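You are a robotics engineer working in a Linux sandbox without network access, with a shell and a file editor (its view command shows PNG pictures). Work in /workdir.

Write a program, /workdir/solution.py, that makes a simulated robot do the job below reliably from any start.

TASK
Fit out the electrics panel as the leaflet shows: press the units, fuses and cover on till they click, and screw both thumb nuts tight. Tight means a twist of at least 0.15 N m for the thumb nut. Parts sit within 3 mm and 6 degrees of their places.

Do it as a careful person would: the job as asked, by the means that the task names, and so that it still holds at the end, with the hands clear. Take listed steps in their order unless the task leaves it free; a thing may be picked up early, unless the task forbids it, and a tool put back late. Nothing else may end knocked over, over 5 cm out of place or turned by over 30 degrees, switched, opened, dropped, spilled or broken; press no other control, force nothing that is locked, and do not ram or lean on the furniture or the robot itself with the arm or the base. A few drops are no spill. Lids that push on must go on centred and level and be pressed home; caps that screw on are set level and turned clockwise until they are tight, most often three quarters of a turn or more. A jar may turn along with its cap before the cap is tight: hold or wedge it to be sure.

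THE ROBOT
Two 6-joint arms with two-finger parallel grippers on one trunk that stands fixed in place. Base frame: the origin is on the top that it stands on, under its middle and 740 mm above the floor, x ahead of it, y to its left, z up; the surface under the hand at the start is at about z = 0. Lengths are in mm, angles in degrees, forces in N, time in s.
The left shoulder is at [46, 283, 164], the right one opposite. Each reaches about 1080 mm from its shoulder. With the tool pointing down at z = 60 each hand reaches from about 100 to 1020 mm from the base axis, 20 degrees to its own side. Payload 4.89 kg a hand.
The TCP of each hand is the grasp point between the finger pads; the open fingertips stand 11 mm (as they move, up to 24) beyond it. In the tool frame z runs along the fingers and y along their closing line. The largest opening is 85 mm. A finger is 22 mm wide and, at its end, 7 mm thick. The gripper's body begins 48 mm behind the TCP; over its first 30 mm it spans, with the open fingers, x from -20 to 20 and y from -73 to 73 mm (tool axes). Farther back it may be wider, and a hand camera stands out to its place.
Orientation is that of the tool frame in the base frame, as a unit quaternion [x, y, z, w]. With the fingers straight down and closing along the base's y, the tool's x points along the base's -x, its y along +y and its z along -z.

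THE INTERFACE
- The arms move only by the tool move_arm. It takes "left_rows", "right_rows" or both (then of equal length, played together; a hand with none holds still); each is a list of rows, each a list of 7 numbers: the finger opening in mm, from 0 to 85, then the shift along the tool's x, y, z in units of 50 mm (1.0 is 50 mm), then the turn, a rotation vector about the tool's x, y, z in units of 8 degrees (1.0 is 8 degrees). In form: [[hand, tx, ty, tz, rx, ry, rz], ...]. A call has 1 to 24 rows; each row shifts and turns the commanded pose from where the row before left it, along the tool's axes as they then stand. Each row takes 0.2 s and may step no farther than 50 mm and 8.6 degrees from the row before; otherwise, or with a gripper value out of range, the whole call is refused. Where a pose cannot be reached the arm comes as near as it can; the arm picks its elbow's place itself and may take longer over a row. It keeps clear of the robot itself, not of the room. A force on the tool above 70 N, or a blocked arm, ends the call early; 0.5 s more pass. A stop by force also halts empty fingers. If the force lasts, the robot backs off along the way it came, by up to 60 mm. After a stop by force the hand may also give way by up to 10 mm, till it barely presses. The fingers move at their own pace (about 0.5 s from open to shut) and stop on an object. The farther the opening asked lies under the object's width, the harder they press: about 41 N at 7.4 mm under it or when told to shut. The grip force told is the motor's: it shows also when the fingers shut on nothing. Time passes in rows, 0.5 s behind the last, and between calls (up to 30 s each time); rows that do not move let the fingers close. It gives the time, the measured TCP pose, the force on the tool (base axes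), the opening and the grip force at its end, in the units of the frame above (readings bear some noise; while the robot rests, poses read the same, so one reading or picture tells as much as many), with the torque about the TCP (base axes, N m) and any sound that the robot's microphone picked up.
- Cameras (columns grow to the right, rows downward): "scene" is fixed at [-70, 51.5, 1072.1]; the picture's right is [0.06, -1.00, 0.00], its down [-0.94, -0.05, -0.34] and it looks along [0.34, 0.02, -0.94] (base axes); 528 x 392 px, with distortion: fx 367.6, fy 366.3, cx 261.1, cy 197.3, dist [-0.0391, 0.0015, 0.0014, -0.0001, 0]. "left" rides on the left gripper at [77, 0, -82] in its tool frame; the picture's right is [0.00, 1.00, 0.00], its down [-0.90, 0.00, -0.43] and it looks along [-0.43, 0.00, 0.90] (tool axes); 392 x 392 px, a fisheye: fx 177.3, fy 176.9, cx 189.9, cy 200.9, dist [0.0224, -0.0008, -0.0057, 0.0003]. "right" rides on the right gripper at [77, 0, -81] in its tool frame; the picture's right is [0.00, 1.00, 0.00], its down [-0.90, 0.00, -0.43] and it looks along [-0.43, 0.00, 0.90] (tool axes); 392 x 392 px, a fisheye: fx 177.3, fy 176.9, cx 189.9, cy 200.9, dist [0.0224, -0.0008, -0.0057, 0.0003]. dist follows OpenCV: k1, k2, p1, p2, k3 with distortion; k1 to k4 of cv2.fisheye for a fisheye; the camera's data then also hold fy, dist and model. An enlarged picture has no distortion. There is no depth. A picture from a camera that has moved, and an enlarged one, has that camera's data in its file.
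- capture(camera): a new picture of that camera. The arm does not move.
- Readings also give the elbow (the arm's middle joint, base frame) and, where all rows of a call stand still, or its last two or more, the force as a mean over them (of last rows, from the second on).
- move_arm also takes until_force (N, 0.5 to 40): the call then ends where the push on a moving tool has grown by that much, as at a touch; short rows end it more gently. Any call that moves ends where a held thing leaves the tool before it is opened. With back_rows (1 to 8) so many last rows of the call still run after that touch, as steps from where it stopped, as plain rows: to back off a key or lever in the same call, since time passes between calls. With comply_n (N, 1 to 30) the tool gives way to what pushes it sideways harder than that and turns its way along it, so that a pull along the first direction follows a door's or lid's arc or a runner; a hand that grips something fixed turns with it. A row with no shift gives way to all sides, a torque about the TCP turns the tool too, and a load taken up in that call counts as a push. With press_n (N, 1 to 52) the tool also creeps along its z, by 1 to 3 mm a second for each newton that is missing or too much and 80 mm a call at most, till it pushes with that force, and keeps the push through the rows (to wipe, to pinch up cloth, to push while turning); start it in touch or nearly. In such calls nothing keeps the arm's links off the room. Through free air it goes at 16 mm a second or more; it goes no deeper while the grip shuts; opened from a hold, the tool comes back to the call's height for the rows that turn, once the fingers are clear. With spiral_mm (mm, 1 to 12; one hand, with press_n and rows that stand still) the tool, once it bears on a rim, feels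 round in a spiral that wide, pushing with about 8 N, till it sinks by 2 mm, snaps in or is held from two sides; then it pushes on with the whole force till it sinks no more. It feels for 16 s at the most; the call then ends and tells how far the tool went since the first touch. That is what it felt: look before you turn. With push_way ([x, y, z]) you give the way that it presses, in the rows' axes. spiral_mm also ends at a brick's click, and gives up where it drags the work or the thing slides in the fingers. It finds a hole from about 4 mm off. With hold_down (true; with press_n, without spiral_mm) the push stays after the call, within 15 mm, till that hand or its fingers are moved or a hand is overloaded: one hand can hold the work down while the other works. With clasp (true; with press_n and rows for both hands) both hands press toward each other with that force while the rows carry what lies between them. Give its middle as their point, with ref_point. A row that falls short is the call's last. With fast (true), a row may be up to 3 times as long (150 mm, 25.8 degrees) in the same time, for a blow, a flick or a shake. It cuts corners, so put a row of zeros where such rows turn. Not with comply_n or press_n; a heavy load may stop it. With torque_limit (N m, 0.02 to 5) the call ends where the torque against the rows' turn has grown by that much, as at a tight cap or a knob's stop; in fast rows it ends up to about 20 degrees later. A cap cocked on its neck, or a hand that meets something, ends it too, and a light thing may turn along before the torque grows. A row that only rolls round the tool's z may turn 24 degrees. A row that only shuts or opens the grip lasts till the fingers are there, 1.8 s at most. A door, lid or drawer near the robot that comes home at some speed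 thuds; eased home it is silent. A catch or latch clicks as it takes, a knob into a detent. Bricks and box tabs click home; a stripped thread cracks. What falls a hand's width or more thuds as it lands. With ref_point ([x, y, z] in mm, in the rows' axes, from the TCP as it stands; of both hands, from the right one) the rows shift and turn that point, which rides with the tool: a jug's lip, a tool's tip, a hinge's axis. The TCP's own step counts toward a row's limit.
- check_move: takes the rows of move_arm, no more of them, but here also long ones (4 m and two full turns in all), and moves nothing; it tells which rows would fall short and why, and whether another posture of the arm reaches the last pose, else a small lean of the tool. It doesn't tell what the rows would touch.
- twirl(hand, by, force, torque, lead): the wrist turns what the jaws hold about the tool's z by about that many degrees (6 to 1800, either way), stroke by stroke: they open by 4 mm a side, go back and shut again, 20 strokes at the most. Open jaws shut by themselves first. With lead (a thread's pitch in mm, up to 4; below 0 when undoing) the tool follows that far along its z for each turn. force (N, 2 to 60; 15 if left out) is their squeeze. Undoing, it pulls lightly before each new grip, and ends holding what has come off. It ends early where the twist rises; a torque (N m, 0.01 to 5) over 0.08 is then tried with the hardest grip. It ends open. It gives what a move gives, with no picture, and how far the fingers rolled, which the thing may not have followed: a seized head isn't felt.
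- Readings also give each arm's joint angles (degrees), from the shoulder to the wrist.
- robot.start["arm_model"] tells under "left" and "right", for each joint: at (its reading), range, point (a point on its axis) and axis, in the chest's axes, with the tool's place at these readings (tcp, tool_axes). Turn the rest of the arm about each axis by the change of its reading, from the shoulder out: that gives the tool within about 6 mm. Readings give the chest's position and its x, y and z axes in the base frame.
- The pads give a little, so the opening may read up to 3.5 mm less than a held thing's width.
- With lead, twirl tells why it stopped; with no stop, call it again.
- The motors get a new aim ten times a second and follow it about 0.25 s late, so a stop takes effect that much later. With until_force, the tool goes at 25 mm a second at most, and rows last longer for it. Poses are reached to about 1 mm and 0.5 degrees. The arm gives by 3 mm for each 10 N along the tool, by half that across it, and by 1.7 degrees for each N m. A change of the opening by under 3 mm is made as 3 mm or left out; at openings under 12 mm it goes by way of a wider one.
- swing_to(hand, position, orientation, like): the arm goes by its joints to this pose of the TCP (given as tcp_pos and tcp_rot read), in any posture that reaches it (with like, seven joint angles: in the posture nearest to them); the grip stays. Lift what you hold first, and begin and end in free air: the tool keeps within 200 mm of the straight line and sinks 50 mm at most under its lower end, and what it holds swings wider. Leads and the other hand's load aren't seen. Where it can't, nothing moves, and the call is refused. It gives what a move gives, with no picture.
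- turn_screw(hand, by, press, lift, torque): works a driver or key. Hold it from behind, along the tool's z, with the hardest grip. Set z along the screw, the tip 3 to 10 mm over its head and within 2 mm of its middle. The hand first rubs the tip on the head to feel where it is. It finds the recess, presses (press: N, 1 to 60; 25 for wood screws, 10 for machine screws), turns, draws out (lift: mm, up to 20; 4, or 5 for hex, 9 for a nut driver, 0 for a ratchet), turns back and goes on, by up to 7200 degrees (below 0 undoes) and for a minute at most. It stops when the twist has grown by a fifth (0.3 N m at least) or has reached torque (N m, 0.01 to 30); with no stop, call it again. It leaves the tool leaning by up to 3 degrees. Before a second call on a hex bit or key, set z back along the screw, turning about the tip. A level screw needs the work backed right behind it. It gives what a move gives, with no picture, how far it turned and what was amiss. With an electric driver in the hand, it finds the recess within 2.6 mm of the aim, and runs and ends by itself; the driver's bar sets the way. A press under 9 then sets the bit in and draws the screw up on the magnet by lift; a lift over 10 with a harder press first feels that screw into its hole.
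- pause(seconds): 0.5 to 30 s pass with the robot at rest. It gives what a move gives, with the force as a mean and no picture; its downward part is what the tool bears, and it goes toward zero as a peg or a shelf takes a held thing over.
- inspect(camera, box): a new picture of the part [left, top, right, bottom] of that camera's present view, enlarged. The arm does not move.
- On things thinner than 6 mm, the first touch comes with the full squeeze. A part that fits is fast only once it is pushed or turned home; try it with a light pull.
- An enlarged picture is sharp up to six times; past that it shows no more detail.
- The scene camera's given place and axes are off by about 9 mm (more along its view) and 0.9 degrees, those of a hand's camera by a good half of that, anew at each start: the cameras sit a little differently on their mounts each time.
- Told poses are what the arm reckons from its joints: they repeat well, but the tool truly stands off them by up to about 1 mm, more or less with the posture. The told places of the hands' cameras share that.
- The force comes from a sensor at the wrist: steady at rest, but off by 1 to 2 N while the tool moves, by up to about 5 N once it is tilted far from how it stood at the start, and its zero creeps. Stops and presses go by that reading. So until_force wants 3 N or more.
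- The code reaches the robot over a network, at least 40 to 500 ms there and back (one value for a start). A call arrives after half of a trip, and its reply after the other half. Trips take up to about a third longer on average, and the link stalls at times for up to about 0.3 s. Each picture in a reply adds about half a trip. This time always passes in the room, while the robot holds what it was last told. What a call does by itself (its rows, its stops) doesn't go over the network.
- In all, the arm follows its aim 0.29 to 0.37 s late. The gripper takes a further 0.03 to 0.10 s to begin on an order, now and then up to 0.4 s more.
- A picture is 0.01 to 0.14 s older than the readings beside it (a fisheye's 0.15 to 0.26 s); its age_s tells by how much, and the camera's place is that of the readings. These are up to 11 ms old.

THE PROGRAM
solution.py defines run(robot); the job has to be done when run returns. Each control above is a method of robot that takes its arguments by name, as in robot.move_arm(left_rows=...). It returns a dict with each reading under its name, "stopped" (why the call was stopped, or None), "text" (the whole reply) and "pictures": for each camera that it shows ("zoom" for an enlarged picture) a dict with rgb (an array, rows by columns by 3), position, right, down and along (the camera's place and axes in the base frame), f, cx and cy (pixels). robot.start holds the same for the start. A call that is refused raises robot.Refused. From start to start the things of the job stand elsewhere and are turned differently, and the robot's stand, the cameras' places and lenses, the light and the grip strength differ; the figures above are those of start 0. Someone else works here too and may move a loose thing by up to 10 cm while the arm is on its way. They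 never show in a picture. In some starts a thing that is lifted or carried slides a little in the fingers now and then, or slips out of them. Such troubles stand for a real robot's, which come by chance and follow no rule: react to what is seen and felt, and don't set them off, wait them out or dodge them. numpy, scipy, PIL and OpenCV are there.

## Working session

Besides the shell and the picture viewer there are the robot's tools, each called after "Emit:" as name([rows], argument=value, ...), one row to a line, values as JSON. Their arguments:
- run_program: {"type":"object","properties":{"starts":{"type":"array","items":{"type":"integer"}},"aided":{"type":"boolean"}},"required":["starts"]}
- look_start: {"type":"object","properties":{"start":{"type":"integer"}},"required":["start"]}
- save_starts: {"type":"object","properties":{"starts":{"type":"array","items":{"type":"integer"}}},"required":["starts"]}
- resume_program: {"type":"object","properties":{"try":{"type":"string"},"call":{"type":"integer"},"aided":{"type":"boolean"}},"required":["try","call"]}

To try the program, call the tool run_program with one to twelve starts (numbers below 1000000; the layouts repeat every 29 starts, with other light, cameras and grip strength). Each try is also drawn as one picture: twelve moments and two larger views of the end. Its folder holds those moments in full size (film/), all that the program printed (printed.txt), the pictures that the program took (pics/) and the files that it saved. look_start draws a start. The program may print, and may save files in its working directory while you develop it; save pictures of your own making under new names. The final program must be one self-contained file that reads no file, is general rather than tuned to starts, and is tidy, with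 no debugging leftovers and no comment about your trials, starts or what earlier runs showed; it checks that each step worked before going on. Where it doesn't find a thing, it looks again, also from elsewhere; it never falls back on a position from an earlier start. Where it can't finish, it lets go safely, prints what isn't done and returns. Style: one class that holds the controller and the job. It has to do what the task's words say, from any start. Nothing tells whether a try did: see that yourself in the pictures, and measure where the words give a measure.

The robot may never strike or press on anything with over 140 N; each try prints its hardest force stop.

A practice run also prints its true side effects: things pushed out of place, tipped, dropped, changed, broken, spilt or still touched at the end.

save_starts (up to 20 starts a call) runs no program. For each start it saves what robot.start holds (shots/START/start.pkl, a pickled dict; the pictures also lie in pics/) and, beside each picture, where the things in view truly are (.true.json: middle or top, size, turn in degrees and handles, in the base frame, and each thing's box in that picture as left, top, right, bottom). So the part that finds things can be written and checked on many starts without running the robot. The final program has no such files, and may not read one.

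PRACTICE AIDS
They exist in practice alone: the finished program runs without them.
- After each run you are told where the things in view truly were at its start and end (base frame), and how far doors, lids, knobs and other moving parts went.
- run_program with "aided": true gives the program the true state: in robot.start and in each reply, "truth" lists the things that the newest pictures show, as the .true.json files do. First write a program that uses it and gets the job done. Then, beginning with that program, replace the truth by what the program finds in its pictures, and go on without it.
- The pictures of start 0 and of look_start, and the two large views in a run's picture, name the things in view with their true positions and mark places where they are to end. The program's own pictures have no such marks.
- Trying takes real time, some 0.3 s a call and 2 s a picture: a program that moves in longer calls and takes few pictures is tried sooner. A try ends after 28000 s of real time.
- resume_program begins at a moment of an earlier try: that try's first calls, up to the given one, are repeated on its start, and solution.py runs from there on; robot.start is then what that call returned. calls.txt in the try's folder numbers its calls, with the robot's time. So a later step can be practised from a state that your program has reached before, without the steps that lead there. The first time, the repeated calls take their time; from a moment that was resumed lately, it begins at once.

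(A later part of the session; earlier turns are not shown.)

```bash
cd /workdir/dev; cat src/a_geom.py src/c_arm.py src/d_things.py
```

```text
import functools
import itertools
from types import SimpleNamespace as Record

import cv2
import numpy as np
from scipy.optimize import least_squares
from scipy.sparse.csgraph import dijkstra
from scipy.spatial.transform import Rotation

# ----------------------------------------------------------------------------
# Poses. Lengths are in mm, angles in degrees, poses are 4 x 4 matrices.
# ----------------------------------------------------------------------------

X, Y, Z = np.eye(3)


def unit(v):
    v = np.asarray(v, float)
    return v / np.maximum(np.linalg.norm(v, axis=-1, keepdims=True), 1e-9)


def pose(position=(0, 0, 0), rotation=np.eye(3)):
    T = np.eye(4)
    T[:3, :3], T[:3, 3] = rotation, position
    return T


def turn(vector):
    """The rotation matrix of a rotation vector."""
    return Rotation.from_rotvec(np.radians(vector)).as_matrix()


def turn_of(R):
    """The rotation vector of a rotation matrix."""
    return np.degrees(Rotation.from_matrix(R[..., :3, :3]).as_rotvec())


def angle_between(a, b):
    return np.degrees(np.arccos(np.clip(np.sum(unit(a) * unit(b), -1), -1, 1)))


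def frame(position, z, x):
    """The pose with this z axis whose x axis is nearest to the given one."""
    z = unit(z)
    y = unit(np.cross(z, x))
    return pose(position, np.column_stack([np.cross(y, z), y, z]))


def inverse(T):
    return pose(-T[:3, :3].T @ T[:3, 3], T[:3, :3].T)


def apply(T, points):
    return np.asarray(points, float) @ T[:3, :3].T + T[:3, 3]


def moved(T, shift):
    """T shifted along the axes that it is given in."""
    return pose(T[:3, 3] + shift, T[:3, :3])


def nudged(T, step):
    """T shifted by step[:3] and turned about its own origin by step[3:]."""
    return pose(T[:3, 3] + step[:3], turn(step[3:]) @ T[:3, :3])


def difference(A, B):
    """The step that takes B to A."""
    return np.r_[A[:3, 3] - B[:3, 3], turn_of(A[:3, :3] @ B[:3, :3].T)]


def between(A, B, share):
    return nudged(A, difference(B, A) * share)


def backed(T, distance):
    """The tool's pose that far back along its fingers."""
    return moved(T, -distance * T[:3, 2])


def pointing_down(position, yaw=0.0):
    return pose(position, turn(Z * yaw) @ np.diag([-1.0, 1.0, -1.0]))


# ----------------------------------------------------------------------------
# Shapes. Everything is made of convex solids and of flat marks on them.
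# ----------------------------------------------------------------------------


COLOURS = ("dark", "light", "blue", "red", "orange", "yellow", "green", "mat", "wood")
DIRECTIONS = np.array([[np.sqrt(1 - z * z) * np.cos(2.4 * i), np.sqrt(1 - z * z) * np.sin(2.4 * i), z]
                       for i, z in enumerate(np.linspace(-0.99, 0.99, 100))])


def outline(sides):
    if sides == 4:
        return np.array([[1.0, 1], [-1, 1], [-1, -1], [1, -1]])
    angles = np.arange(sides) * 2 * np.pi / sides
    return np.column_stack([np.cos(angles), np.sin(angles)])


def solid(colour, rings, at=(0, 0), sides=4, rounding=0.0, chamfer=0.0):
    """A convex solid through level rings (z, size along x, size along y), bottom to top."""
    low, high = rings[0][0] + rounding, rings[-1][0] - rounding
    levels = [at + outline(sides) * (np.array(size) / 2 - rounding) for _, *size in rings]
    if chamfer:
        levels = [np.array([p[k] + chamfer * unit(p[(k + way) % sides] - p[k]) for k in range(sides) for way in (-1, 1)])
                  for p in levels]
    corners = np.array([np.insert(level, 2, np.clip(ring[0], low, high), axis=1) for level, ring in zip(levels, rings)])
    walls = unit(np.cross(np.roll(corners, -1, 1)[:-1] - corners[:-1], corners[1:] - corners[:-1]))
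    normals = np.vstack([walls.reshape(-1, 3), -Z, Z])
    offsets = (corners.reshape(-1, 3) @ normals.T).max(0) + rounding
    return Record(colour=colour, corners=corners, walls=walls, rounding=rounding, normals=normals, offsets=offsets)


def box(colour, size, z, at=(0, 0), rounding=0.0):
    return solid(colour, [(z[0], *size), (z[1], *size)], at, 4, rounding)


def drum(colour, diameter, z, at=(0, 0), rounding=0.0, sides=20):
    return solid(colour, [(z[0], diameter, diameter), (z[1], diameter, diameter)], at, sides, rounding)


def mark(size, z, at=(0, 0), sides=4, facing=1, colour=None):
    """A label or the rim of a hole on a level face."""
    return Record(corners=np.c_[at + outline(sides) * np.array(size) / 2, np.full(sides, z)],
                  normal=Z * facing, colour=colour)


def placed(solids, T):
    """The solids as they stand at T."""
    R = T[:3, :3]
    return [Record(colour=s.colour, corners=apply(T, s.corners), walls=s.walls @ R.T, rounding=s.rounding,
                   normals=s.normals @ R.T, offsets=s.offsets + s.normals @ R.T @ T[:3, 3]) for s in solids]


def gaps(points, solids):
    """How far each point is at least from the nearest solid; below 0 inside one."""
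    if not solids:
        return np.full(points.shape[:-1], np.inf)
    firsts = np.cumsum([0] + [len(s.offsets) for s in solids[:-1]])
    heights = points @ np.vstack([s.normals for s in solids]).T - np.concatenate([s.offsets for s in solids])
    return np.maximum.reduceat(heights, firsts, axis=-1).min(-1)


def separation(solids, poses, others):
    """For each pose of the solids: how far they are at least from the others."""
    def beyond(faces, T, bodies):
        planes = np.float32(np.vstack([s.normals for s in faces]) @ T[:, :3].transpose(2, 1, 0))
        planes[3] -= np.concatenate([s.offsets for s in faces])[:, None]
        rise = np.array([np.tensordot(np.float32(s.corners.reshape(-1, 3)), planes[:3], 1).min(0) - s.rounding for s in bodies])
        cuts = np.cumsum([len(s.offsets) for s in faces[:-1]], dtype=int)
        return np.array([some.max(1) for some in np.split(rise + planes[3], cuts, axis=1)])

    def edge_ways(s):
        return unit(np.vstack([np.diff(s.corners[-1, :s.corners.shape[1] // 2 + 1], axis=0), s.corners[1, 0] - s.corners[0, 0]]))

    def across_edges(mine, T, theirs):
        R = T[:, :3, :3]
        axes = unit(np.cross((edge_ways(mine) @ R.swapaxes(1, 2))[:, :, None], edge_ways(theirs)) + 1e-5 * Z).reshape(len(T), -1, 3)
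        a, b = axes @ (R @ mine.corners.reshape(-1, 3).T + T[:, :3, 3:]), axes @ theirs.corners.reshape(-1, 3).T
        return np.maximum(a.min(2) - b.max(2), b.min(2) - a.max(2)).max(1) - mine.rounding - theirs.rounding

    def least(T):
        apart = np.maximum(beyond(others, T, solids).swapaxes(0, 1), beyond(solids, np.linalg.inv(T), others))
        unsure = (apart < 5) & (apart.min((0, 1)) > -12)
        for i, k in np.argwhere(unsure.any(2)):
            some = unsure[i, k]
            apart[i, k, some] = np.maximum(apart[i, k, some], across_edges(solids[i], T[some], others[k]))
        return apart.min((0, 1))

    if not others or not len(poses):
        return np.full(len(poses), np.inf)
    return np.concatenate([least(T) for T in np.array_split(poses, len(poses) // 100 + 1)])


def heights(points, solids):
    """How high the level tops of the solids are under the points; the table's is 0."""
    result = np.zeros(points.shape[:-1])
    for s in solids:
        top = s.corners[..., 2].max() + s.rounding
        if top > 4 and s.normals[:, 2].max() > 0.99:
            upright = np.abs(s.normals[:, 2]) < 0.5
            over = (points[..., :2] @ s.normals[upright, :2].T < s.offsets[upright] - 0.7).all(-1)
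            result = np.maximum(result, over * top)
    return result


def hidden(points, eye, solids, margin=-0.3):
    """Which points the solids, grown by the margin, hide from the eye."""
    result = np.zeros(len(points), bool)
    rays = eye - points
    for s in solids:
        rate = rays @ s.normals.T
        rate = np.where(np.abs(rate) < 1e-9, 1e-9, rate)
        cross = (s.offsets + margin - 0.35 * s.rounding - points @ s.normals.T) / rate
        enter = np.where(rate < 0, cross, 0).max(1)
        result |= np.maximum(enter, 0) < np.where(rate > 0, cross, 1).min(1).clip(None, 1)
    return result


def edges_of(solids, marks, step):
    """Points along all edges, with the way of the edge and the normals of the faces that meet there."""
    lines = []
    for s in solids:
        rings, sides = s.corners.shape[:2]
        faces = np.concatenate([np.tile(s.normals[-2], (1, sides, 1)), s.walls, np.tile(s.normals[-1], (1, sides, 1))])
        for r, k in itertools.product(range(rings), range(sides)):
            start = s.corners[r, k]
            lines.append((start, s.corners[r, (k + 1) % sides], faces[r, k], faces[r + 1, k], s.rounding))
            if r + 1 < rings:
                lines.append((start, s.corners[r + 1, k], s.walls[r, k - 1], s.walls[r, k], s.rounding))
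    for m in marks:
        lines += [(a, b, m.normal, m.normal, 0.0) for a, b in zip(m.corners, np.roll(m.corners, -1, 0))]
    rows = []
    for a, b, n1, n2, rounding in lines:
        count = max(1, int(np.linalg.norm(b - a) / step + 0.37))
        rows += [(a + (b - a) * (i + 0.5) / count, (b - a) / count, n1, n2, rounding) for i in range(count)]
    points, pieces, n1, n2, rounding = (np.array(column) for column in zip(*rows))
    bend = np.sum(n1 * n2, 1)
    return Record(points=points, ways=unit(pieces), lengths=np.linalg.norm(pieces, axis=1), n1=n1, n2=n2, rounding=rounding,
                  flat=bend > 0.9999, smooth=(bend > 0.9) & (bend <= 0.9999))


def edge_trust(edges, rays):
    """How much each edge counts when seen along the rays (0 if it does not show), and whether it is an outline."""
    d1, d2 = np.sum(edges.n1 * rays, -1), np.sum(edges.n2 * rays, -1)
    rim = (d1 > 0) != (d2 > 0)
    crease = (~edges.smooth & (np.minimum(d1, d2) > 0.15)) * 0.5 / (1 + edges.rounding) ** 2
    return np.where(edges.flat, d1 > 0.25, np.maximum(rim, crease)), rim


def sketch_of(solids, marks, step):
    """Edge points with the length that each stands for, seen from each of the DIRECTIONS."""
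    e = edges_of(solids, marks, step)
    points = e.points + e.rounding[:, None] * unit(e.n1 + e.n2)
    lengths = np.array([edge_trust(e, way)[0] * ~hidden(points, 1000 * way, solids) * np.linalg.norm(np.cross(e.ways, way), axis=1)
                        for way in DIRECTIONS]) * e.lengths
    used = lengths.any(0)
    return Record(points=np.float32(points[used]), ways=np.float32(e.ways[used]), lengths=np.float32(lengths[:, used]),
                  usual=lengths.sum(1).mean())


def skin_of(solids, marks, step):
    """Patches all over the outside, with their areas and colours and the directions that each can be seen from."""
    rows = []
    for s in solids:
        ends = [np.broadcast_to(ring.mean(0), ring.shape) for ring in s.corners[[0, -1]]]
        rings, sides = np.array([ends[0], *s.corners, ends[1]]), s.corners.shape[1]
        faces = [np.tile(s.normals[-2], (sides, 1)), *s.walls, np.tile(s.normals[-1], (sides, 1))]
        for r, k in itertools.product(range(len(faces)), range(sides)):
            a, b, c, d = rings[r, k - 1], rings[r, k], rings[r + 1, k - 1], rings[r + 1, k]
            up = int(np.linalg.norm(c + d - a - b) / 2 / step) + 1
            for share in (np.arange(up) + 0.5) / up:
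                left, right = a + (c - a) * share, b + (d - b) * share
                across = int(np.linalg.norm(right - left) / step) + 1
                area = np.linalg.norm(np.cross(right - left, c + d - a - b)) / (2 * up * across)
                rows += [(left + (right - left) * (i + 0.5) / across + s.rounding * faces[r][k - 1], faces[r][k - 1],
                          area * (1 + s.rounding / 10), COLOURS.index(s.colour)) for i in range(across)]
    points, normals, areas, colours = (np.array(column) for column in zip(*rows))
    for m in marks:
        inside = np.all(np.abs(points - m.corners.mean(0)) < np.ptp(m.corners, axis=0) / 2 + 0.1 * Z, axis=1)
        colours[inside] = COLOURS.index(m.colour)
    outside = gaps(points + 0.2 * normals, solids) > 0.1
    points, normals, areas, colours = points[outside], normals[outside], areas[outside], colours[outside]
    seen = [~hidden(points + 0.2 * normals, 1000 * way, solids, 0.0) for way in DIRECTIONS]
    return Record(points=points.astype(np.float32), facing=(normals * areas[:, None]).astype(np.float32),
                  colours=colours, seen=np.array(seen, np.float32))


def shape(solids, marks=(), step=2.5, patch=None, centred=False):
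    """Solids and marks with their edges and, given a patch size, their skin. A centred one is lowered by half its height."""
    if centred:
        lowering = pose(-Z * max(s.corners[..., 2].max() + s.rounding for s in solids) / 2)
        solids = placed(solids, lowering)
        marks = [Record(**{**vars(m), "corners": apply(lowering, m.corners)}) for m in marks]
    edges = edges_of(solids, marks, step)
    hull = np.vstack([s.corners.reshape(-1, 3) + s.rounding * way for s in solids for way in (*np.eye(3), *-np.eye(3))])
    return Record(solids=list(solids), edges=edges, skin=patch and skin_of(solids, marks, patch),
                  sketch=patch and sketch_of(solids, marks, patch),
                  hull=np.unique(hull.round(2), axis=0), size=np.ptp(hull, axis=0))


# ----------------------------------------------------------------------------
# The robot's build. The right arm is the mirror image of the left one.
# ----------------------------------------------------------------------------

HANDS = ("left", "right")
OTHER = {"left": "right", "right": "left"}
SIDE = {"left": 1.0, "right": -1.0}
ARM_BASE = np.array([60.0, 420.0, 163.9])
UPPER_ARM, FOREARM, WRIST_ASIDE, WRIST_AHEAD, HAND_LENGTH = 425.0, 392.0, 134.0, 100.0, 242.0
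JOINT_RANGE = np.array([[-166, 166], [-90, 108], [14, 160], [-62, 269], [12, 166], [-171, 171]], float)
JOINT_SWING = np.array([12.0, 12.0, 8.0, 5.0, 4.0, 3.0])  # mm that a degree of each joint moves the hand
FIXED_BALLS, TRUNK_BALLS, WRIST_BALLS = 7, 16, 32  # where base and shoulder end, the upper arm ends, the wrist begins
LEAST_REACH = 120.0  # with the wrist nearer to the base's axis the arm may flip over
TRAVEL_HEIGHT = 135.0  # clears any loose thing, wherever it may have been moved
NO_BALLS = np.zeros((0, 4))
RESTING = np.array([-32.0, -15.0, 105.0, 90.0, 90.0, 0.0])
STOWED = np.array([122.0, -15.0, 50.0, 35.0, 90.0, 60.0])
ROOM = [box("mat", (3000, 3000), (-50, 0)), box("light", (3000, 100), (0, 2000), (0, 800)),
        box("light", (100, 3000), (0, 2000), (830, 0))]
UNSEEN = [box("dark", (800, 1400), (0, 160), (600, 0)), box("dark", (500, 1000), (0, 275), (750, 0))]
STAND = ([drum("dark", 112, (0, 60), sides=12), drum("dark", 90, (60, 85), sides=12),
          box("dark", (224, 56), (82, 105), (-38, 0)), box("dark", (170, 140), (780, 950), (-120, 0))]
         + placed([drum("dark", 40, (0, 760), sides=8)], frame((8, 0, 100), (-0.28, 0, 1), X))
         + [solid("dark", rings, ARM_BASE[:2] * [1, s], 16) for s in (1, -1)
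            for rings in ([(0, 154, 154), (20, 154, 154), (60, 124, 124)], [(0, 124, 124), (235, 124, 124)])])
< truncated lines 310-324 >
...e
    wrist3 = wrist2 + WRIST_AHEAD * ahead
    z = np.cos(q5) * aside - np.sin(q5) * up
    x = s * np.sin(q6) * np.cross(z, ahead) - np.cos(q6) * ahead
    tools = np.tile(np.eye(4), (len(z), 1, 1))
    tools[:, :3] = np.stack([x, np.cross(z, x), z, wrist3 + HAND_LENGTH * z], -1)
    links = [(base - 150 * Z, base + 15 * Z, 68, 4), (base + 70 * aside, base + 150 * aside, 66, 3),
             (base + 138 * aside, elbow + 138 * aside, 52, 9), (elbow, elbow + 150 * aside, 66, 4),
             (elbow, wrist1, 50, 9), (wrist1 - 10 * aside, wrist1 + 60 * aside, 64, 3),
             (wrist2 - 15 * ahead, wrist2 + 50 * ahead, 56, 3), (wrist3 - 20 * z, wrist3 + 100 * z, 48, 4)]
    return tools, links


def wrist_reach(joints):
    _, q2, q3, q4, _, _ = np.radians(joints).T
    return UPPER_ARM * np.sin(q2) + FOREARM * np.sin(q2 + q3) + WRIST_AHEAD * np.cos(q2 + q3 - q4)


def solve_arm(hand, T):
    """The joint angles that put the tool at T, elbow up; None if there are none within their ranges."""
    mirror = np.array([1, SIDE[hand], 1])
    x, z = T[:3, 0] * mirror, T[:3, 2] * mirror
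    wrist3 = T[:3, 3] * mirror - HAND_LENGTH * z - ARM_BASE
    radius = np.hypot(*wrist3[:2])
    if radius < np.hypot(WRIST_ASIDE, LEAST_REACH):
        return None
    bearing = np.arctan2(wrist3[1], wrist3[0]) + np.arcsin(WRIST_ASIDE / radius)
    out, aside = np.array([np.cos(bearing), np.sin(bearing), 0]), np.array([np.sin(bearing), -np.cos(bearing), 0])
    q5 = np.arccos(np.clip(z @ aside, -0.9999, 0.9999))
    up = (np.cos(q5) * aside - z) / np.sin(q5)
    pitch = np.arctan2(up @ out, up[2])
    ahead = np.cos(pitch) * out - np.sin(pitch) * Z
    wrist1 = wrist3 - WRIST_AHEAD * ahead
    u, v = wrist1 @ out, wrist1[2]
    bend = (u * u + v * v - UPPER_ARM ** 2 - FOREARM ** 2) / (2 * UPPER_ARM * FOREARM)
    if abs(bend) > 1:
        return None
    q3 = np.arccos(bend)
    q2 = np.arctan2(u, v) - np.arctan2(FOREARM * np.sin(q3), UPPER_ARM + FOREARM * bend)
    q6 = np.arctan2(x @ np.cross(z, ahead), -x @ ahead)
    middle = JOINT_RANGE.mean(1)
    q = (np.degrees([-bearing, q2, q3, q2 + q3 - pitch, q5, q6]) - middle + 180) % 360 - 180 + middle
    return q if np.all((q >= JOINT_RANGE[:, 0]) & (q <= JOINT_RANGE[:, 1])) else None


def tip_reach(opening):
    """How far the fingertips stand beyond the TCP; they move on an arc."""
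    return np.sqrt(57.15 ** 2 - (opening / 2 - 4.93) ** 2) - 32.75


def beam(start, end, width, thickness, pieces):
    """A link of the gripper between two points (y, z) of the tool frame, in pieces for closer tests."""
    a, b = np.r_[0, start], np.r_[0, end]
    cuts = np.linspace(-thickness / 2, np.linalg.norm(b - a) + thickness / 2, pieces + 1)
    return placed([box("dark", (width, thickness), z) for z in zip(cuts, cuts[1:])], frame(a, b - a, X))


@functools.cache
def gripper(opening):
    """The solids of a hand in its tool frame: two pads, their carriers, the links, and four for body and camera."""
    inner, tip = opening / 2, tip_reach(opening)
    pivot = np.array([inner + 7.5, tip - 44.5])
    swing = np.radians(46) * (1 - opening / 85)
    knuckle = np.array([30.6 + 32 * np.cos(swing - 0.13), -84 + 32 * np.sin(swing - 0.13)])
    solids = [box("light", (22, 7.4), (tip - 37.5, tip), (0, s * (inner + 3.7))) for s in (1, -1)]
    solids += [box("dark", (16, 8), (tip - 40, tip - 7), (0, s * (inner + 10.5))) for s in (1, -1)]
    for s in (1, -1):
        heel = (pivot + [18, -6.5]) * [s, 1]
        solids += (beam(pivot * [s, 1], heel, 28, 12, 1) + beam((13.2 * s, -78), pivot * [s, 1], 39, 12, 2)
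                   + beam(heel, knuckle * [s, 1], 28, 13, 3))
    return solids + [solid("dark", [(-100, 75, 85), (-63, 36, 62)]), drum("dark", 84, (-200, -100), sides=12),
                     box("dark", (18, 35), (-128, -82), (-45, 0)), box("dark", (66, 30), (-122, -80), (68, 0))]


@functools.cache
def fingers(opening, width):
    """The solids of a hand whose pads fill the room that they sweep in shutting to the width."""
    span, tip = (opening - width) / 2 + 7.4, tip_reach(width)
    return [box("light", (22, span), (tip - 37.5, tip), (0, s * (width + span) / 2)) for s in (1, -1)] + gripper(opening)[2:]


def pad_shape(opening):
    """The two pads as they look: a light plate under dark rubber, rounded at the tip."""
    inner, tip = opening / 2 + 0.1, tip_reach(opening)
    return shape([solid(colour, [(tip - back, width, b - a) for back, width in ((37.5, 22), (4.7, 22), (1.4, 19.2), (0, 12.6))],
                        (0, s * (inner + (a + b) / 2)))
                  for s in (1, -1) for colour, a, b in (("dark", 0, 1.45), ("light", 1.45, 6.6))], step=1)


def hand_balls(opening):
    """Balls (x, y, z, radius) that wrap a hand."""
    inner, tip = opening / 2, tip_reach(opening)
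    fingers = [(0, s * y, z, r) for s in (1, -1)
               for y, z, r in [(inner + 6, tip - 10, 16), (inner + 15, tip - 40, 24), (inner / 2 + 30, -70, 28)]]
    return np.array(fingers + [(0, 0, -100, 48), (-45, 0, -98, 34), (82, 0, -98, 30), (50, 0, -115, 25)])


def arm_balls(hand, joints, extra):
    """For rows of joint angles: the middles and the radii of balls that wrap the arm and the extra ones on its tool."""
    tools, links = arm_links(hand, joints)
    middles = [np.linspace(start, end, count, axis=1) for start, end, _, count in links]
    middles.append(extra[:, :3] @ tools[:, :3, :3].transpose(0, 2, 1) + tools[:, None, :3, 3])
    return np.concatenate(middles, 1), np.concatenate([np.full(count, r) for *_, r, count in links] + [extra[:, 3]])


def shaded(points, eye, middles, radii):
    """Which points the balls hide from the eye."""
    rays = points - eye
    shares = np.clip(rays @ (middles - eye).T / np.sum(rays ** 2, 1)[:, None], 0, 1)
    return (np.linalg.norm(eye + shares[..., None] * rays[:, None] - middles, axis=2) < radii).any(1)


def camera_pose(picture):
    return frame(picture["position"], picture["along"], picture["right"])


def fisheye_window(lens, ray, radius):
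    """The part of a fisheye's picture that shows a ball at the end of the ray, kept to what can be enlarged."""
    angle, half = np.arctan2(np.hypot(*ray[:2]), ray[2]), max(0.09, np.arctan(radius / np.linalg.norm(ray)))
    middle = unit(ray[:2]) * angle * (1 + sum(k * angle ** (2 * i + 2) for i, k in enumerate(lens["dist"])))
    for _ in range(60):
        corner = np.abs(middle) + half
        if corner.max() > 1.03 or np.tan(min(np.hypot(*corner), 1.5)) * unit(corner).max() > 2.05:
            middle = middle * 0.97
    corners = (middle + [[-half], [half]]) * lens["f"] + [lens["cx"], lens["cy"]]
    return corners.clip(0, len(lens["rgb"])).round().astype(int).ravel().tolist()


# ----------------------------------------------------------------------------
# The things of the job. The panel's frame lies on the table under its middle,
# x toward the leaflet. A part's frame has z up and x across as it is fitted.
# ----------------------------------------------------------------------------

BOARD_TOP, PANEL_TOP, SOCKET_TOP, BLOCK_TOP, TRAY_TOP, STUD_TOP = 12.0, 32.0, 44.0, 46.0, 54.0, 140.0
SOCKETS = {"ignition unit": ((58, -85), (14.2, 30.2)), "regulator": ((4, -85), (16.2, 20.2)),
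           "flasher": ((-52, -105), (11.2, 16.2)), "relay": ((-52, -40), (20.2, 20.2))}
SLOTS = {"red": (-48, 108), "blue": (-48, 84), "yellow": (-48, 60), "green": (-48, 36)}
BLOCK, TRAY = (-48, 72), (50, 55)
HOLDERS = {"ignition unit": (75, -225), "regulator": (75, -320), "flasher": (-20, -320), "relay": (-20, -225)}
BAR_REST, HOLDER_TOP = (-15, 262), 22.0
STUDS = [(50, 126), (50, -16)]
PLUG_LENGTH, BLADE_LENGTH = 9.0, 7.0
RUN_DOWN = 1560.0  # takes a nut from the thread's start to just over the bar; one that bears alone would tip the bar up
TIGHT = 0.25  # N m

PANEL = shape(
    [box("light", np.add(hole, 10.2), (PANEL_TOP, SOCKET_TOP), at) for at, hole in SOCKETS.values()]
    + [box("light", (28, 98.2), (37.5, BLOCK_TOP), BLOCK), box("light", (38, 108), (PANEL_TOP, 37.5), BLOCK),
       box("dark", (54.2, 121.2), (PANEL_TOP, TRAY_TOP), TRAY)]
    + [drum("light", 6.2, (PANEL_TOP + 12, STUD_TOP), at, sides=16) for at in STUDS],
    [mark(hole, SOCKET_TOP, at, colour="dark") for at, hole in SOCKETS.values()]
    + [mark((47.8, 114.8), TRAY_TOP, TRAY, colour="dark")]
    + [mark((14.8, 2.2), BLOCK_TOP, at, colour="dark") for at in SLOTS.values()]
    + [mark((11.5, 17.5), PANEL_TOP, (-76, at[1]), colour=colour) for colour, at in SLOTS.items()]
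    + [mark((9.6, 9.6), 33.7, (x, y), 12, colour="light") for x in (80, -80) for y in (130, -130)], patch=4)
BOARD = ([box("red", (190, 290), (BOARD_TOP, PANEL_TOP - 1)), box("dark", (182, 282), (BOARD_TOP, PANEL_TOP)), box("wood", (310, 740), (0, BOARD_TOP), (-20, 0)),
          box("wood", (32, 160), (BOARD_TOP, 20), (-140, 262))]
         + [box(colour, (13, 19), (BOARD_TOP, PANEL_TOP + 0.1), (-76, at[1])) for colour, at in SLOTS.items()]
         + [box("wood", (40, 8), (BOARD_TOP, HOLDER_TOP), np.add(BAR_REST, (0, y))) for y in (40, -40)]
         + [box("wood", np.add(SOCKETS[name][1], 14), (BOARD_TOP, HOLDER_TOP), at) for name, at in HOLDERS.items()])
PLATE = shape([box("dark", (178, 278), (PANEL_TOP - 1, PANEL_TOP))], patch=14)
LEAFLET = [solid("light", [(0, 384, 420), (263, 2, 420)], (191, 0))]
LEAFLET_FOOT = shape(placed([box("light", (14, 420), (-3, 0), (7, 0))], pose(Z * 2, turn(Y * -54))), patch=12)
BASKET = shape([solid("orange", [(0, 280, 210), (85, 300, 230)], chamfer=11), box("blue", (190, 150), (0, 120))], patch=16)


def plug(name):
    size = np.subtract(SOCKETS[name][1], 0.2)
    return solid("dark", [(0, *(size - 2)), (2, *size), (PLUG_LENGTH + 0.5, *size)])


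def fuse(colour):
    return ([box(colour, (19, 4.7), (BLADE_LENGTH, 17.5)), box(colour, (18.8, 6), (17, 19.3))]
            + [box("light", (5.4, 0.6), (0, BLADE_LENGTH + 0.5), (x, 0)) for x in (4.6, -4.6)])


SHAPES = {
    "ignition unit": shape([box("blue", (24.2, 62.1), (9, 51), rounding=3.2), plug("ignition unit")],
                           [mark((17, 55), 51, colour="dark")], 2.5, 5, True),
    "regulator": shape([box("light", (26, 46), (9, 33)), plug("regulator")]
                       + [box("light", (26, 2.2), (32.5, 43), (0, 6.25 * (i - 3.5))) for i in range(8)], (), 2.5, 5.3, True),
    "flasher": shape([solid("orange", [(14, 30, 30), (40, 30, 30), (43, 25.8, 25.8)], sides=20),
                      drum("dark", 29.9, (9, 14)), plug("flasher")], (), 2.3, 5, True),
    "relay": shape([box("dark", (28, 28), (9, 37), rounding=2), plug("relay")], (), 2, 3.5, True),
    **{colour + " fuse": shape(fuse(colour), [mark((1.6, 1.6), 19.3, (x, 0), colour="light") for x in (5.5, -5.5)], 1.2, 2.2, True) for colour in SLOTS},
    "cover": shape([box("dark", (35, 105), (0, 25.7))], [mark((28.6, 98.6), 0, facing=-1, colour="dark")], 3.5, 6, True),
    "battery": shape([box("light", (46, 113), (0, 72.9)), box("blue", (46, 113), (72, 85), rounding=1),
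                      box("red", (10, 13), (84, 91), (-16.5, 47)), box("dark", (10, 13), (84, 91), (-16.5, -47))],
                     (), 4, 9, True),
    "clamp bar": shape([box("light", (18.2, 164), (0, 8))],
                       [mark((6.5, 6.5), z, (0, y), 12, way, "dark") for y in (71, -71) for z, way in ((8, 1), (0, -1))], 4, 5, True),
    "thumb nut": shape([drum("dark", 23, (4, 14), sides=16), drum("dark", 13.5, (0, 4.5), sides=16)],
                       [mark((6.6, 6.6), z, sides=12, facing=way, colour="dark") for z, way in ((14, 1), (0, -1))], 1.7, 3.5, True),
}


def new_parts():
    """The parts in the leaflet's order. Each has the spot of the panel that its underside goes to, the heights at
    which it enters and sits, in how many turned positions it fits, and the pairs of faces that it can be held by."""
    def part(name, spot, mouth, height, turns, *holds):
        model = SHAPES[name]
        middles = np.linspace(-1, 1, int(model.size.max() / np.sort(model.size)[1] + 0.8) + 2)[1:-1]
        long = np.eye(3)[model.size.argmax()] * model.size.max() / 2
        balls = middles[:, None] * long * 1.3
        radius = np.linalg.norm(model.hull[:, None] - balls, axis=2).min(1).max()
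        homes = {**{key: (*at, HOLDER_TOP - PLUG_LENGTH) for key, at in HOLDERS.items()}, "clamp bar": (*BAR_REST, HOLDER_TOP)}
        home = pose(homes[name] + Z * model.size[2] / 2) if name in homes else None
        return Record(name=name, shape=model, home=home, radius=np.linalg.norm(model.hull, axis=1).max(), holds=holds,
                      balls=np.c_[balls, np.full(len(balls), radius)], pose=None, hand=None, in_hand=None, entered=False, fitted=False, tight=False,
                      examined=False, last_at=None, misses=[], picks=0, passes=0, snags=0, clicks=name not in ("battery", "clamp bar", "thumb nut"),
                      seat=pose((*spot, height + model.size[2] / 2)), depth=mouth - height,
                      turns=[pose(rotation=turn(Z * a)) for a in range(0, 360, 360 // turns)])

    def hold(bearing, width, breadth, low, high):
        return Record(axis=turn(Z * bearing) @ X, width=width, breadth=breadth, low=low, high=high, deepest=np.inf)

    plugged, spots = (SOCKET_TOP, SOCKET_TOP - PLUG_LENGTH), {name: spot for name, (spot, _) in SOCKETS.items()}
    return [part("ignition unit", spots["ignition unit"], *plugged, 2, hold(0, 24, 56, 12, 49), hold(90, 62, 18, 12, 49)),
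            part("regulator", spots["regulator"], *plugged, 2, hold(0, 26, 46, 9, 43), hold(90, 46, 26, 9, 43)),
            part("flasher", spots["flasher"], *plugged, 2, hold(0, 30, 0, 9, 40)),
            part("relay", spots["relay"], *plugged, 4, hold(0, 28, 24, 11, 35), hold(90, 28, 24, 11, 35)),
            *[part(colour + " fuse", spot, BLOCK_TOP, BLOCK_TOP - BLADE_LENGTH, 2, hold(90, 6, 19, 7, 19.3), hold(0, 19, 4.7, 7, 19.3))
              for colour, spot in SLOTS.items()],
            part("cover", BLOCK, BLOCK_TOP, 37.5, 2, hold(0, 35, 105, 0, 25.5)),
            part("battery", TRAY, TRAY_TOP, PANEL_TOP, 1, hold(0, 46, 113, 0, 85)),
            part("clamp bar", TRAY, STUD_TOP, PANEL_TOP + 85, 2, hold(0, 18, 164, 0, 8)),
            *[part("thumb nut", spot, STUD_TOP, PANEL_TOP + 93, 12, hold(0, 23, 0, 4, 14)) for spot in STUDS]]


def misses_at(part, point):
    """How often the part was looked for in vain at the point."""
    return sum(np.linalg.norm(point - miss) < part.radius + 5 for miss in part.misses)


def distinct(part, poses):
    """Leaves out the poses that are much like an earlier one."""
    kept, turns = [], np.array(part.turns)
    for T in poses:
        if all(np.linalg.norm(turn_of(inverse(other) @ T @ turns), axis=1).min() > 14 for other in kept):
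            kept.append(T)
    return kept


PANEL_SPOTS = [(0, -80, 40), (-10, 72, 40)]
STATIONS = [("left", (450, 100)), ("left", (450, 330)), ("left", (320, 260)), ("right", (450, -170)),
            ("right", (450, -400)), ("right", (320, -330)), ("right", (200, -100)), ("right", (210, 170))]
```

```bash
cd /workdir/dev; cat src/f_grasp.py src/m_move.py
```

```text
# ----------------------------------------------------------------------------
# Ways to hold a part. A grasp is the tool's pose in the part's frame.
# ----------------------------------------------------------------------------

HALF_TURN = pose(rotation=turn(Z * 180))
RELEASE = 6.0  # how much wider than a part the fingers open to let go of it


def face_of(part, hold):
    """A grid over the face that a pad may press on, in the plane through the part's middle."""
    up = hold.low + (np.arange(16) + 0.5) / 16 * (hold.high - hold.low) - part.shape.size[2] / 2
    across = ((np.arange(21) + 0.5) / 21 - 0.5) * (hold.breadth or 8)
    return up[:, None, None] * Z + across[:, None] * np.cross(Z, hold.axis)


def firmness(part, hold, tools):
    """How well these grasps hold: more for a large patch under the pads, less for one beside the part's middle."""
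    inside = np.einsum("nij,abj->nabi", np.linalg.inv(tools)[:, :3], np.insert(face_of(part, hold), 3, 1, axis=2))
    aside = inside[..., 0]
    under = (np.abs(aside) < 11) & (inside[..., 2] < tip_reach(hold.width))
    if not hold.breadth:
        under &= under.all(2, keepdims=True)
    area = under.mean((1, 2)) * (hold.high - hold.low) * (hold.breadth or 8)
    lever = np.sum(aside * under, (1, 2)) / (under.sum((1, 2)) + 1e-9) + np.einsum("ni,ni->n", tools[:, :3, 0], tools[:, :3, 3])
    return np.where(area > 14, 0.5 * np.log(area.clip(1, 400) / 400) - np.abs(lever) / 25, -np.inf)


def grasps_of(part, hold, way, centred=False):
    """Grasps by a pair of faces with the fingers along the way, at all depths and places that hold."""
    R = frame((0, 0, 0), way, np.cross(hold.axis, way))[:3, :3]
    aside, _, along = (face_of(part, hold).reshape(-1, 3) @ R).T
    bites = [bite for bite in np.geomspace(3.5, 28, 14) if bite < np.ptp(along) + 6]
    places = [0] if centred else aside.mean() + np.linspace(-1, 1, 15) * min(np.ptp(aside) / 2 + 8, 35)
    tools = np.array([pose(R @ (s, 0, along.min() + bite - tip_reach(hold.width)), R) for bite in bites for s in places])
    worth = firmness(part, hold, tools) - 0.5 * np.maximum(5 - np.repeat(bites, len(places)), 0)
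    return Record(hold=hold, tools=tools[worth > -np.inf], worth=worth[worth > -np.inf])


def can_fit_by(part, hold, grasps, slack=0.0):
    """Which grasps come from above, near the part's middle, and no deeper than its place allows."""
    nut, tips = part.name == "thumb nut", grasps[:, :3, 3] + grasps[:, :3, 2] * tip_reach(hold.width)
    lean, off = angle_between(grasps[:, :3, 2], -Z), np.linalg.norm((tips - 5 * grasps[:, :3, 2])[:, :2], axis=1)
    bite = part.shape.size[2] / 2 - tips[:, 2] + 8 * np.sin(np.radians(lean))
    return (lean < (6 if nut else 20)) & (off < (1.5 if nut else 8) + slack / 2) & (bite < hold.deepest + slack)


def holds_of(part, axis, count):
    """The part's pairs of faces; of a round one, that many from this axis on."""
    if part.holds[0].breadth:
        return part.holds
    return [Record(**{**vars(part.holds[0]), "axis": turn(Z * 180 * i / count) @ axis}) for i in range(count)]


def top_grasps(part, axis):
    """The grasps from above by which a part can be fitted."""
    groups = [grasps_of(part, hold, -Z, centred=True) for hold in holds_of(part, axis, 2)]
    return [Record(hold=g.hold, tools=g.tools[fine], worth=g.worth[fine])
            for g in groups for fine in [can_fit_by(part, g.hold, g.tools)] if fine.any()]


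def room_beside(hold, tools, other):
    """The gaps between fingers that hold a part at each of the tools and those that come for it by the other grasps."""
    mine, theirs = gripper(hold.width)[:4], fingers(other.hold.width + 10, other.hold.width)[:4]
    poses = np.linalg.inv(tools)[:, None] @ other.tools
    crossing = angle_between(poses[..., :3, 2], Z) < 55
    return np.where(crossing, -np.inf, separation(theirs, poses.reshape(-1, 4, 4), mine).reshape(crossing.shape))


def handover_worth(gap):
    return np.where(gap > 0.6, 0.35 * np.log(gap.clip(0.1, 4) / 4), -np.inf)


def onward_worth(part, hold, tools):
    """How well the other hand could take the part from above out of each of these grasps."""
    return np.max([(other.worth + handover_worth(room_beside(hold, tools, other))).max(1) for other in top_grasps(part, hold.axis)], 0)


class PanelFitter:
    """Fits out the electrics panel. A step that fails raises RuntimeError and is tried again."""

    def __init__(self, robot):
        self.robot = robot
        self.reading = robot.start
        self.random = np.random.default_rng(0)
        self.aim = {hand: self.tool(hand) for hand in HANDS}
        self.jaws = {hand: 85.0 for hand in HANDS}
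        self.held = {hand: None for hand in HANDS}
        self.lens = {hand: robot.start["pictures"][hand] for hand in HANDS}
        self.told_mount = {hand: inverse(self.tool(hand)) @ camera_pose(self.lens[hand]) for hand in HANDS}
        self.mount = dict(self.told_mount)
        self.fixtures = {"room": ROOM + STAND, "unseen": UNSEEN}
        self.cast, self.panel = {}, {}
        self.parts = new_parts()
        self.surveyed = self.clicked = False

    # ------------------------------------------------------------------------
    # Readings and plain moves
    # ------------------------------------------------------------------------

    def tool(self, hand):
        return pose(self.reading[hand + "_tcp_pos"], Rotation.from_quat(self.reading[hand + "_tcp_rot"]).as_matrix())

    def joints(self, hand):
        return np.delete(np.array(self.reading[hand + "_joint angles"], float), 2)

    def opening(self, hand):
        return self.reading[hand + "_opening"]

    def force(self, hand):
        return np.array(self.reading.get(hand + "_mean force") or self.reading[hand + "_contact_force"], float)

    def call(self, control, **arguments):
        try:
            self.reading = getattr(self.robot, control)(**arguments)
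        except self.robot.Refused as refusal:
            raise RuntimeError(f"{control} was refused: {refusal}") from refusal
        self.clicked |= any(sound in str(self.reading.get("heard")) for sound in ("snap", "click"))
        return self.reading

    def take_aim(self, hand):
        """After a call that ended by feel, the aim is where the tool would spring to without its load."""
        T = self.tool(hand)
        self.aim[hand] = moved(T, -T[:3, :3] @ (self.force(hand) @ T[:3, :3] * [0.15, 0.15, 0.3]))

    def follow(self, hand, poses, **options):
        """Plays the poses as rows. Returns why that stopped, or None."""
        for first in range(0, len(poses), 24):
            some = poses[first:first + 24]
            steps = [inverse(A) @ B for A, B in zip([self.aim[hand]] + some, some)]
            rows = [np.r_[self.jaws[hand], step[:3, 3] / 50, turn_of(step) / 8].tolist() for step in steps]
            stopped = self.call("move_arm", **{hand + "_rows": rows}, **options)["stopped"]
            self.aim[hand] = some[-1]
            if stopped or "press_n" in options:
                self.take_aim(hand)
            if stopped:
                return stopped
        return None

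    def line(self, A, B, step=48.0):
        change = difference(B, A)
        count = int(max(np.linalg.norm(change[:3]) / step, np.linalg.norm(change[3:]) / min(8.0, step / 3))) + 1
        return [nudged(A, change * (i + 1) / count) for i in range(count)]

    def travel(self, hand, poses, exact):
        """Moves through free air. If it has to be exact, what is left over at the end is made up for."""
        goal = poses[-1]
        for _ in range(3):
            stopped = self.follow(hand, poses + [goal] * (exact < 2))
            if stopped:
                raise RuntimeError(f"the {hand} hand was stopped: {stopped}")
            miss = difference(goal, self.tool(hand))
            if max(np.linalg.norm(miss[:3]), np.linalg.norm(miss[3:])) <= exact:
                return
            self.aim[hand] = self.tool(hand)
            poses = self.line(self.aim[hand], goal)
        if np.linalg.norm(miss[:3]) > exact + 4:
            raise RuntimeError(f"the {hand} hand falls short")

    def slide(self, hand, T, step=48.0, exact=4.0):
        self.travel(hand, self.line(self.aim[hand], T, step), exact)

    def rest(self, hand, rows=2):
        self.follow(hand, [self.aim[hand]] * rows)

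    def grip(self, hand, opening):
        self.jaws[hand] = float(np.clip(opening, 0, 85))
        self.rest(hand, 1)
        return self.opening(hand)

    def feel(self, hand, T, force=4.0, step=2.0):
        """Goes toward T till it touches something. Tells whether it did."""
        return self.follow(hand, self.line(self.aim[hand], T, step), until_force=force) is not None

    # ------------------------------------------------------------------------
    # Keeping clear of things
    # ------------------------------------------------------------------------

    def obstacles(self, but=None, near=None):
        """The solids of all that is known, or of what is near (a point, a distance)."""
        solids = [s for group in self.fixtures.values() for s in group]
        for part in self.parts:
            if part.pose is not None and part is not but and not part.hand:
                solids += placed(part.shape.solids, part.pose)
        return [s for s in solids if near is None or gaps(near[0], [s]) < near[1]]

    def screens(self, part, point):
        """What may hide the part's edges near the point. The board is taken a little lower, as the part may rest on it."""
        floors, others = self.floors(self.obstacles(but=part, near=(point, 200)))
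        return placed(floors, pose(-2 * Z)) + others

    def load_balls(self, hand):
        balls, part = hand_balls(self.opening(hand)), self.held[hand]
        if part:
            balls = np.vstack([balls, np.c_[apply(part.in_hand, part.balls[:, :3]), part.balls[:, 3]]])
        return balls

    def room(self, hand, joints, balls, solids, other=None):
        """For rows of joint angles: the least gap from the arm and the balls on its tool to the solids, itself and the other arm."""
        middles, radii = arm_balls(hand, joints, balls)
        least = (gaps(middles[:, FIXED_BALLS:], solids) - radii[FIXED_BALLS:]).min(1)
        pairs = [(slice(WRIST_BALLS, None), middles[:, :TRUNK_BALLS], radii[:TRUNK_BALLS])]
        if other is not None:
            pairs.append((slice(None), *arm_balls(OTHER[hand], other, self.load_balls(OTHER[hand]))))
        for mine, theirs, their_radii in pairs:
            apart = np.linalg.norm(middles[:, mine, None] - theirs[:, None], axis=-1)
            least = np.minimum(least, (apart - radii[mine, None] - their_radii).min((1, 2)))
        return least

    def route(self, hand, goal):
        """Joint angles along a clear way to the goal that keeps above all loose things; None if none is found."""
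        ends = np.array([self.joints(hand), goal])
        around = self.load_balls(hand), self.obstacles(), self.joints(OTHER[hand])
        rooms, tools = self.room(hand, ends, *around), arm_links(hand, ends)[0]

        def clear(joints, wanted):
            places = arm_links(hand, joints)[0][:, :3, 3]
            away = places[:, None] - tools[:, :3, 3]
            margin = (rooms - 2 + np.linalg.norm(away, axis=2) * wanted / 180).min(1).clip(None, wanted)
            high = (places[:, 2] > TRAVEL_HEIGHT - 15) | (np.linalg.norm(away[..., :2], axis=2).min(1) < 15)
            steady = wrist_reach(joints) > min(LEAST_REACH, wrist_reach(ends[0])) - 5
            return high & steady & (self.room(hand, joints, *around) >= margin)

        def leg(a, b):
            return np.linspace(a, b, int(np.abs((b - a) * JOINT_SWING).max() / 12) + 2)

        raised = [solve_arm(hand, moved(T, Z * (height - T[2, 3])))
                  for T in tools for height in (TRAVEL_HEIGHT, 190, 250, 330, 450) if height > T[2, 3]]
        upright = [np.r_[bearing, STOWED[1:]] for bearing in (*ends[:, 0], RESTING[0])]
        known = np.array([*ends, *(q for q in raised if q is not None), *upright, RESTING])
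        for count, wanted in ((0, 20), (200, 20), (300, 10)):
            shares = self.random.uniform(-0.3, 1.3, (count, 1)).clip(0, 1)
            extra = ends[0] + shares * (ends[1] - ends[0]) + self.random.normal(0, 35, (count, 6)) * self.random.random((count, 1))
            nodes = np.vstack([known, extra.clip(*JOINT_RANGE.T)])
            nodes = np.vstack([ends, nodes[2:][clear(nodes, wanted)[2:]]])
            lengths = np.linalg.norm((nodes[:, None] - nodes) * JOINT_SWING, axis=2) + 40
            checked = set()
            while len(checked) < 400:
                before = dijkstra(lengths, indices=1, return_predecessors=True)[1]
                path = [0]
                while path[-1] not in (1, -9999):
                    path.append(before[path[-1]])
                if path[-1] != 1:
                    break
                for a, b in set(zip(path, path[1:])) - checked:
                    checked.add((a, b))
                    way = leg(nodes[a], nodes[b])
                    if not all(clear(some, wanted).all() for some in (way[len(way) // 8 // 2::len(way) // 8 + 1], way)):
                        lengths[a, b] = lengths[b, a] = np.inf
                if np.isfinite(lengths[path[:-1], path[1:]]).all():
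                    return np.vstack([leg(nodes[a], nodes[b]) for a, b in zip(path, path[1:])])
        return None

    def go(self, hand, T, opening=None, exact=4.0):
        """Takes the tool to T by a clear way. The fingers narrow before it, or widen after it."""
        if opening is not None and opening < self.jaws[hand]:
            self.grip(hand, opening)
        goal = solve_arm(hand, T)
        way = None if goal is None else self.route(hand, goal)
        if way is None:
            raise RuntimeError(f"there is no clear way for the {hand} hand")
        poses, last = [], self.aim[hand]
        tools = list(arm_links(hand, way)[0][:-1]) + [T]
        for here, ahead in zip(tools, tools[1:]):
            if len(self.line(last, ahead)) > 1:
                poses += self.line(last, here)
                last = here
        self.travel(hand, poses + self.line(last, T), exact)
        if opening not in (None, self.jaws[hand]):
            self.grip(hand, opening)

    def park(self, hand, joints=RESTING):
        if np.abs(self.joints(hand) - joints).max() > 3:
            self.go(hand, arm_links(hand, joints)[0][0])

    def make_room(self, hand, point):
        """Takes the other arm out of the way of work at the point."""
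        other = OTHER[hand]
        if np.linalg.norm(point[:2] - ARM_BASE[:2] * [1, SIDE[other]]) < 380:
            self.park(other, STOWED)
        elif self.joints(other)[0] < 100:
            self.park(other)

    # ------------------------------------------------------------------------
    # Pictures
    # ------------------------------------------------------------------------

    def look(self, hand, point, radius):
        """An enlarged picture, from where the hand is, of a ball round the point."""
        window = fisheye_window(self.lens[hand], apply(inverse(self.tool(hand) @ self.mount[hand]), point), radius)
        picture = self.robot.inspect(camera=hand, box=window)["pictures"]["zoom"]
        tool = camera_pose(picture) @ inverse(self.told_mount[hand])
        return Record(rgb=picture["rgb"], f=picture["f"], centre=np.array([picture["cx"], picture["cy"]]),
                      hand=hand, tool=tool, camera=tool @ self.mount[hand], tones={},
                      screens=placed(gripper(self.opening(hand))[:-1], tool), arms=self.arms_in_view(hand, self.joints(hand)))

    def arms_in_view(self, hand, joints):
        own = arm_balls(hand, joints, NO_BALLS)
        other = arm_balls(OTHER[hand], self.joints(OTHER[hand]), hand_balls(self.opening(OTHER[hand])))
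        return np.vstack([own[0][0, :TRUNK_BALLS], other[0][0]]), np.r_[own[1][:TRUNK_BALLS], other[1]]

    def camera_at(self, hand, position, yaw):
        """The pose, fingers down, that puts the hand's camera at the position."""
        T = pointing_down((0, 0, 0), yaw)
        return moved(T, position - (T @ self.mount[hand])[:3, 3])
```

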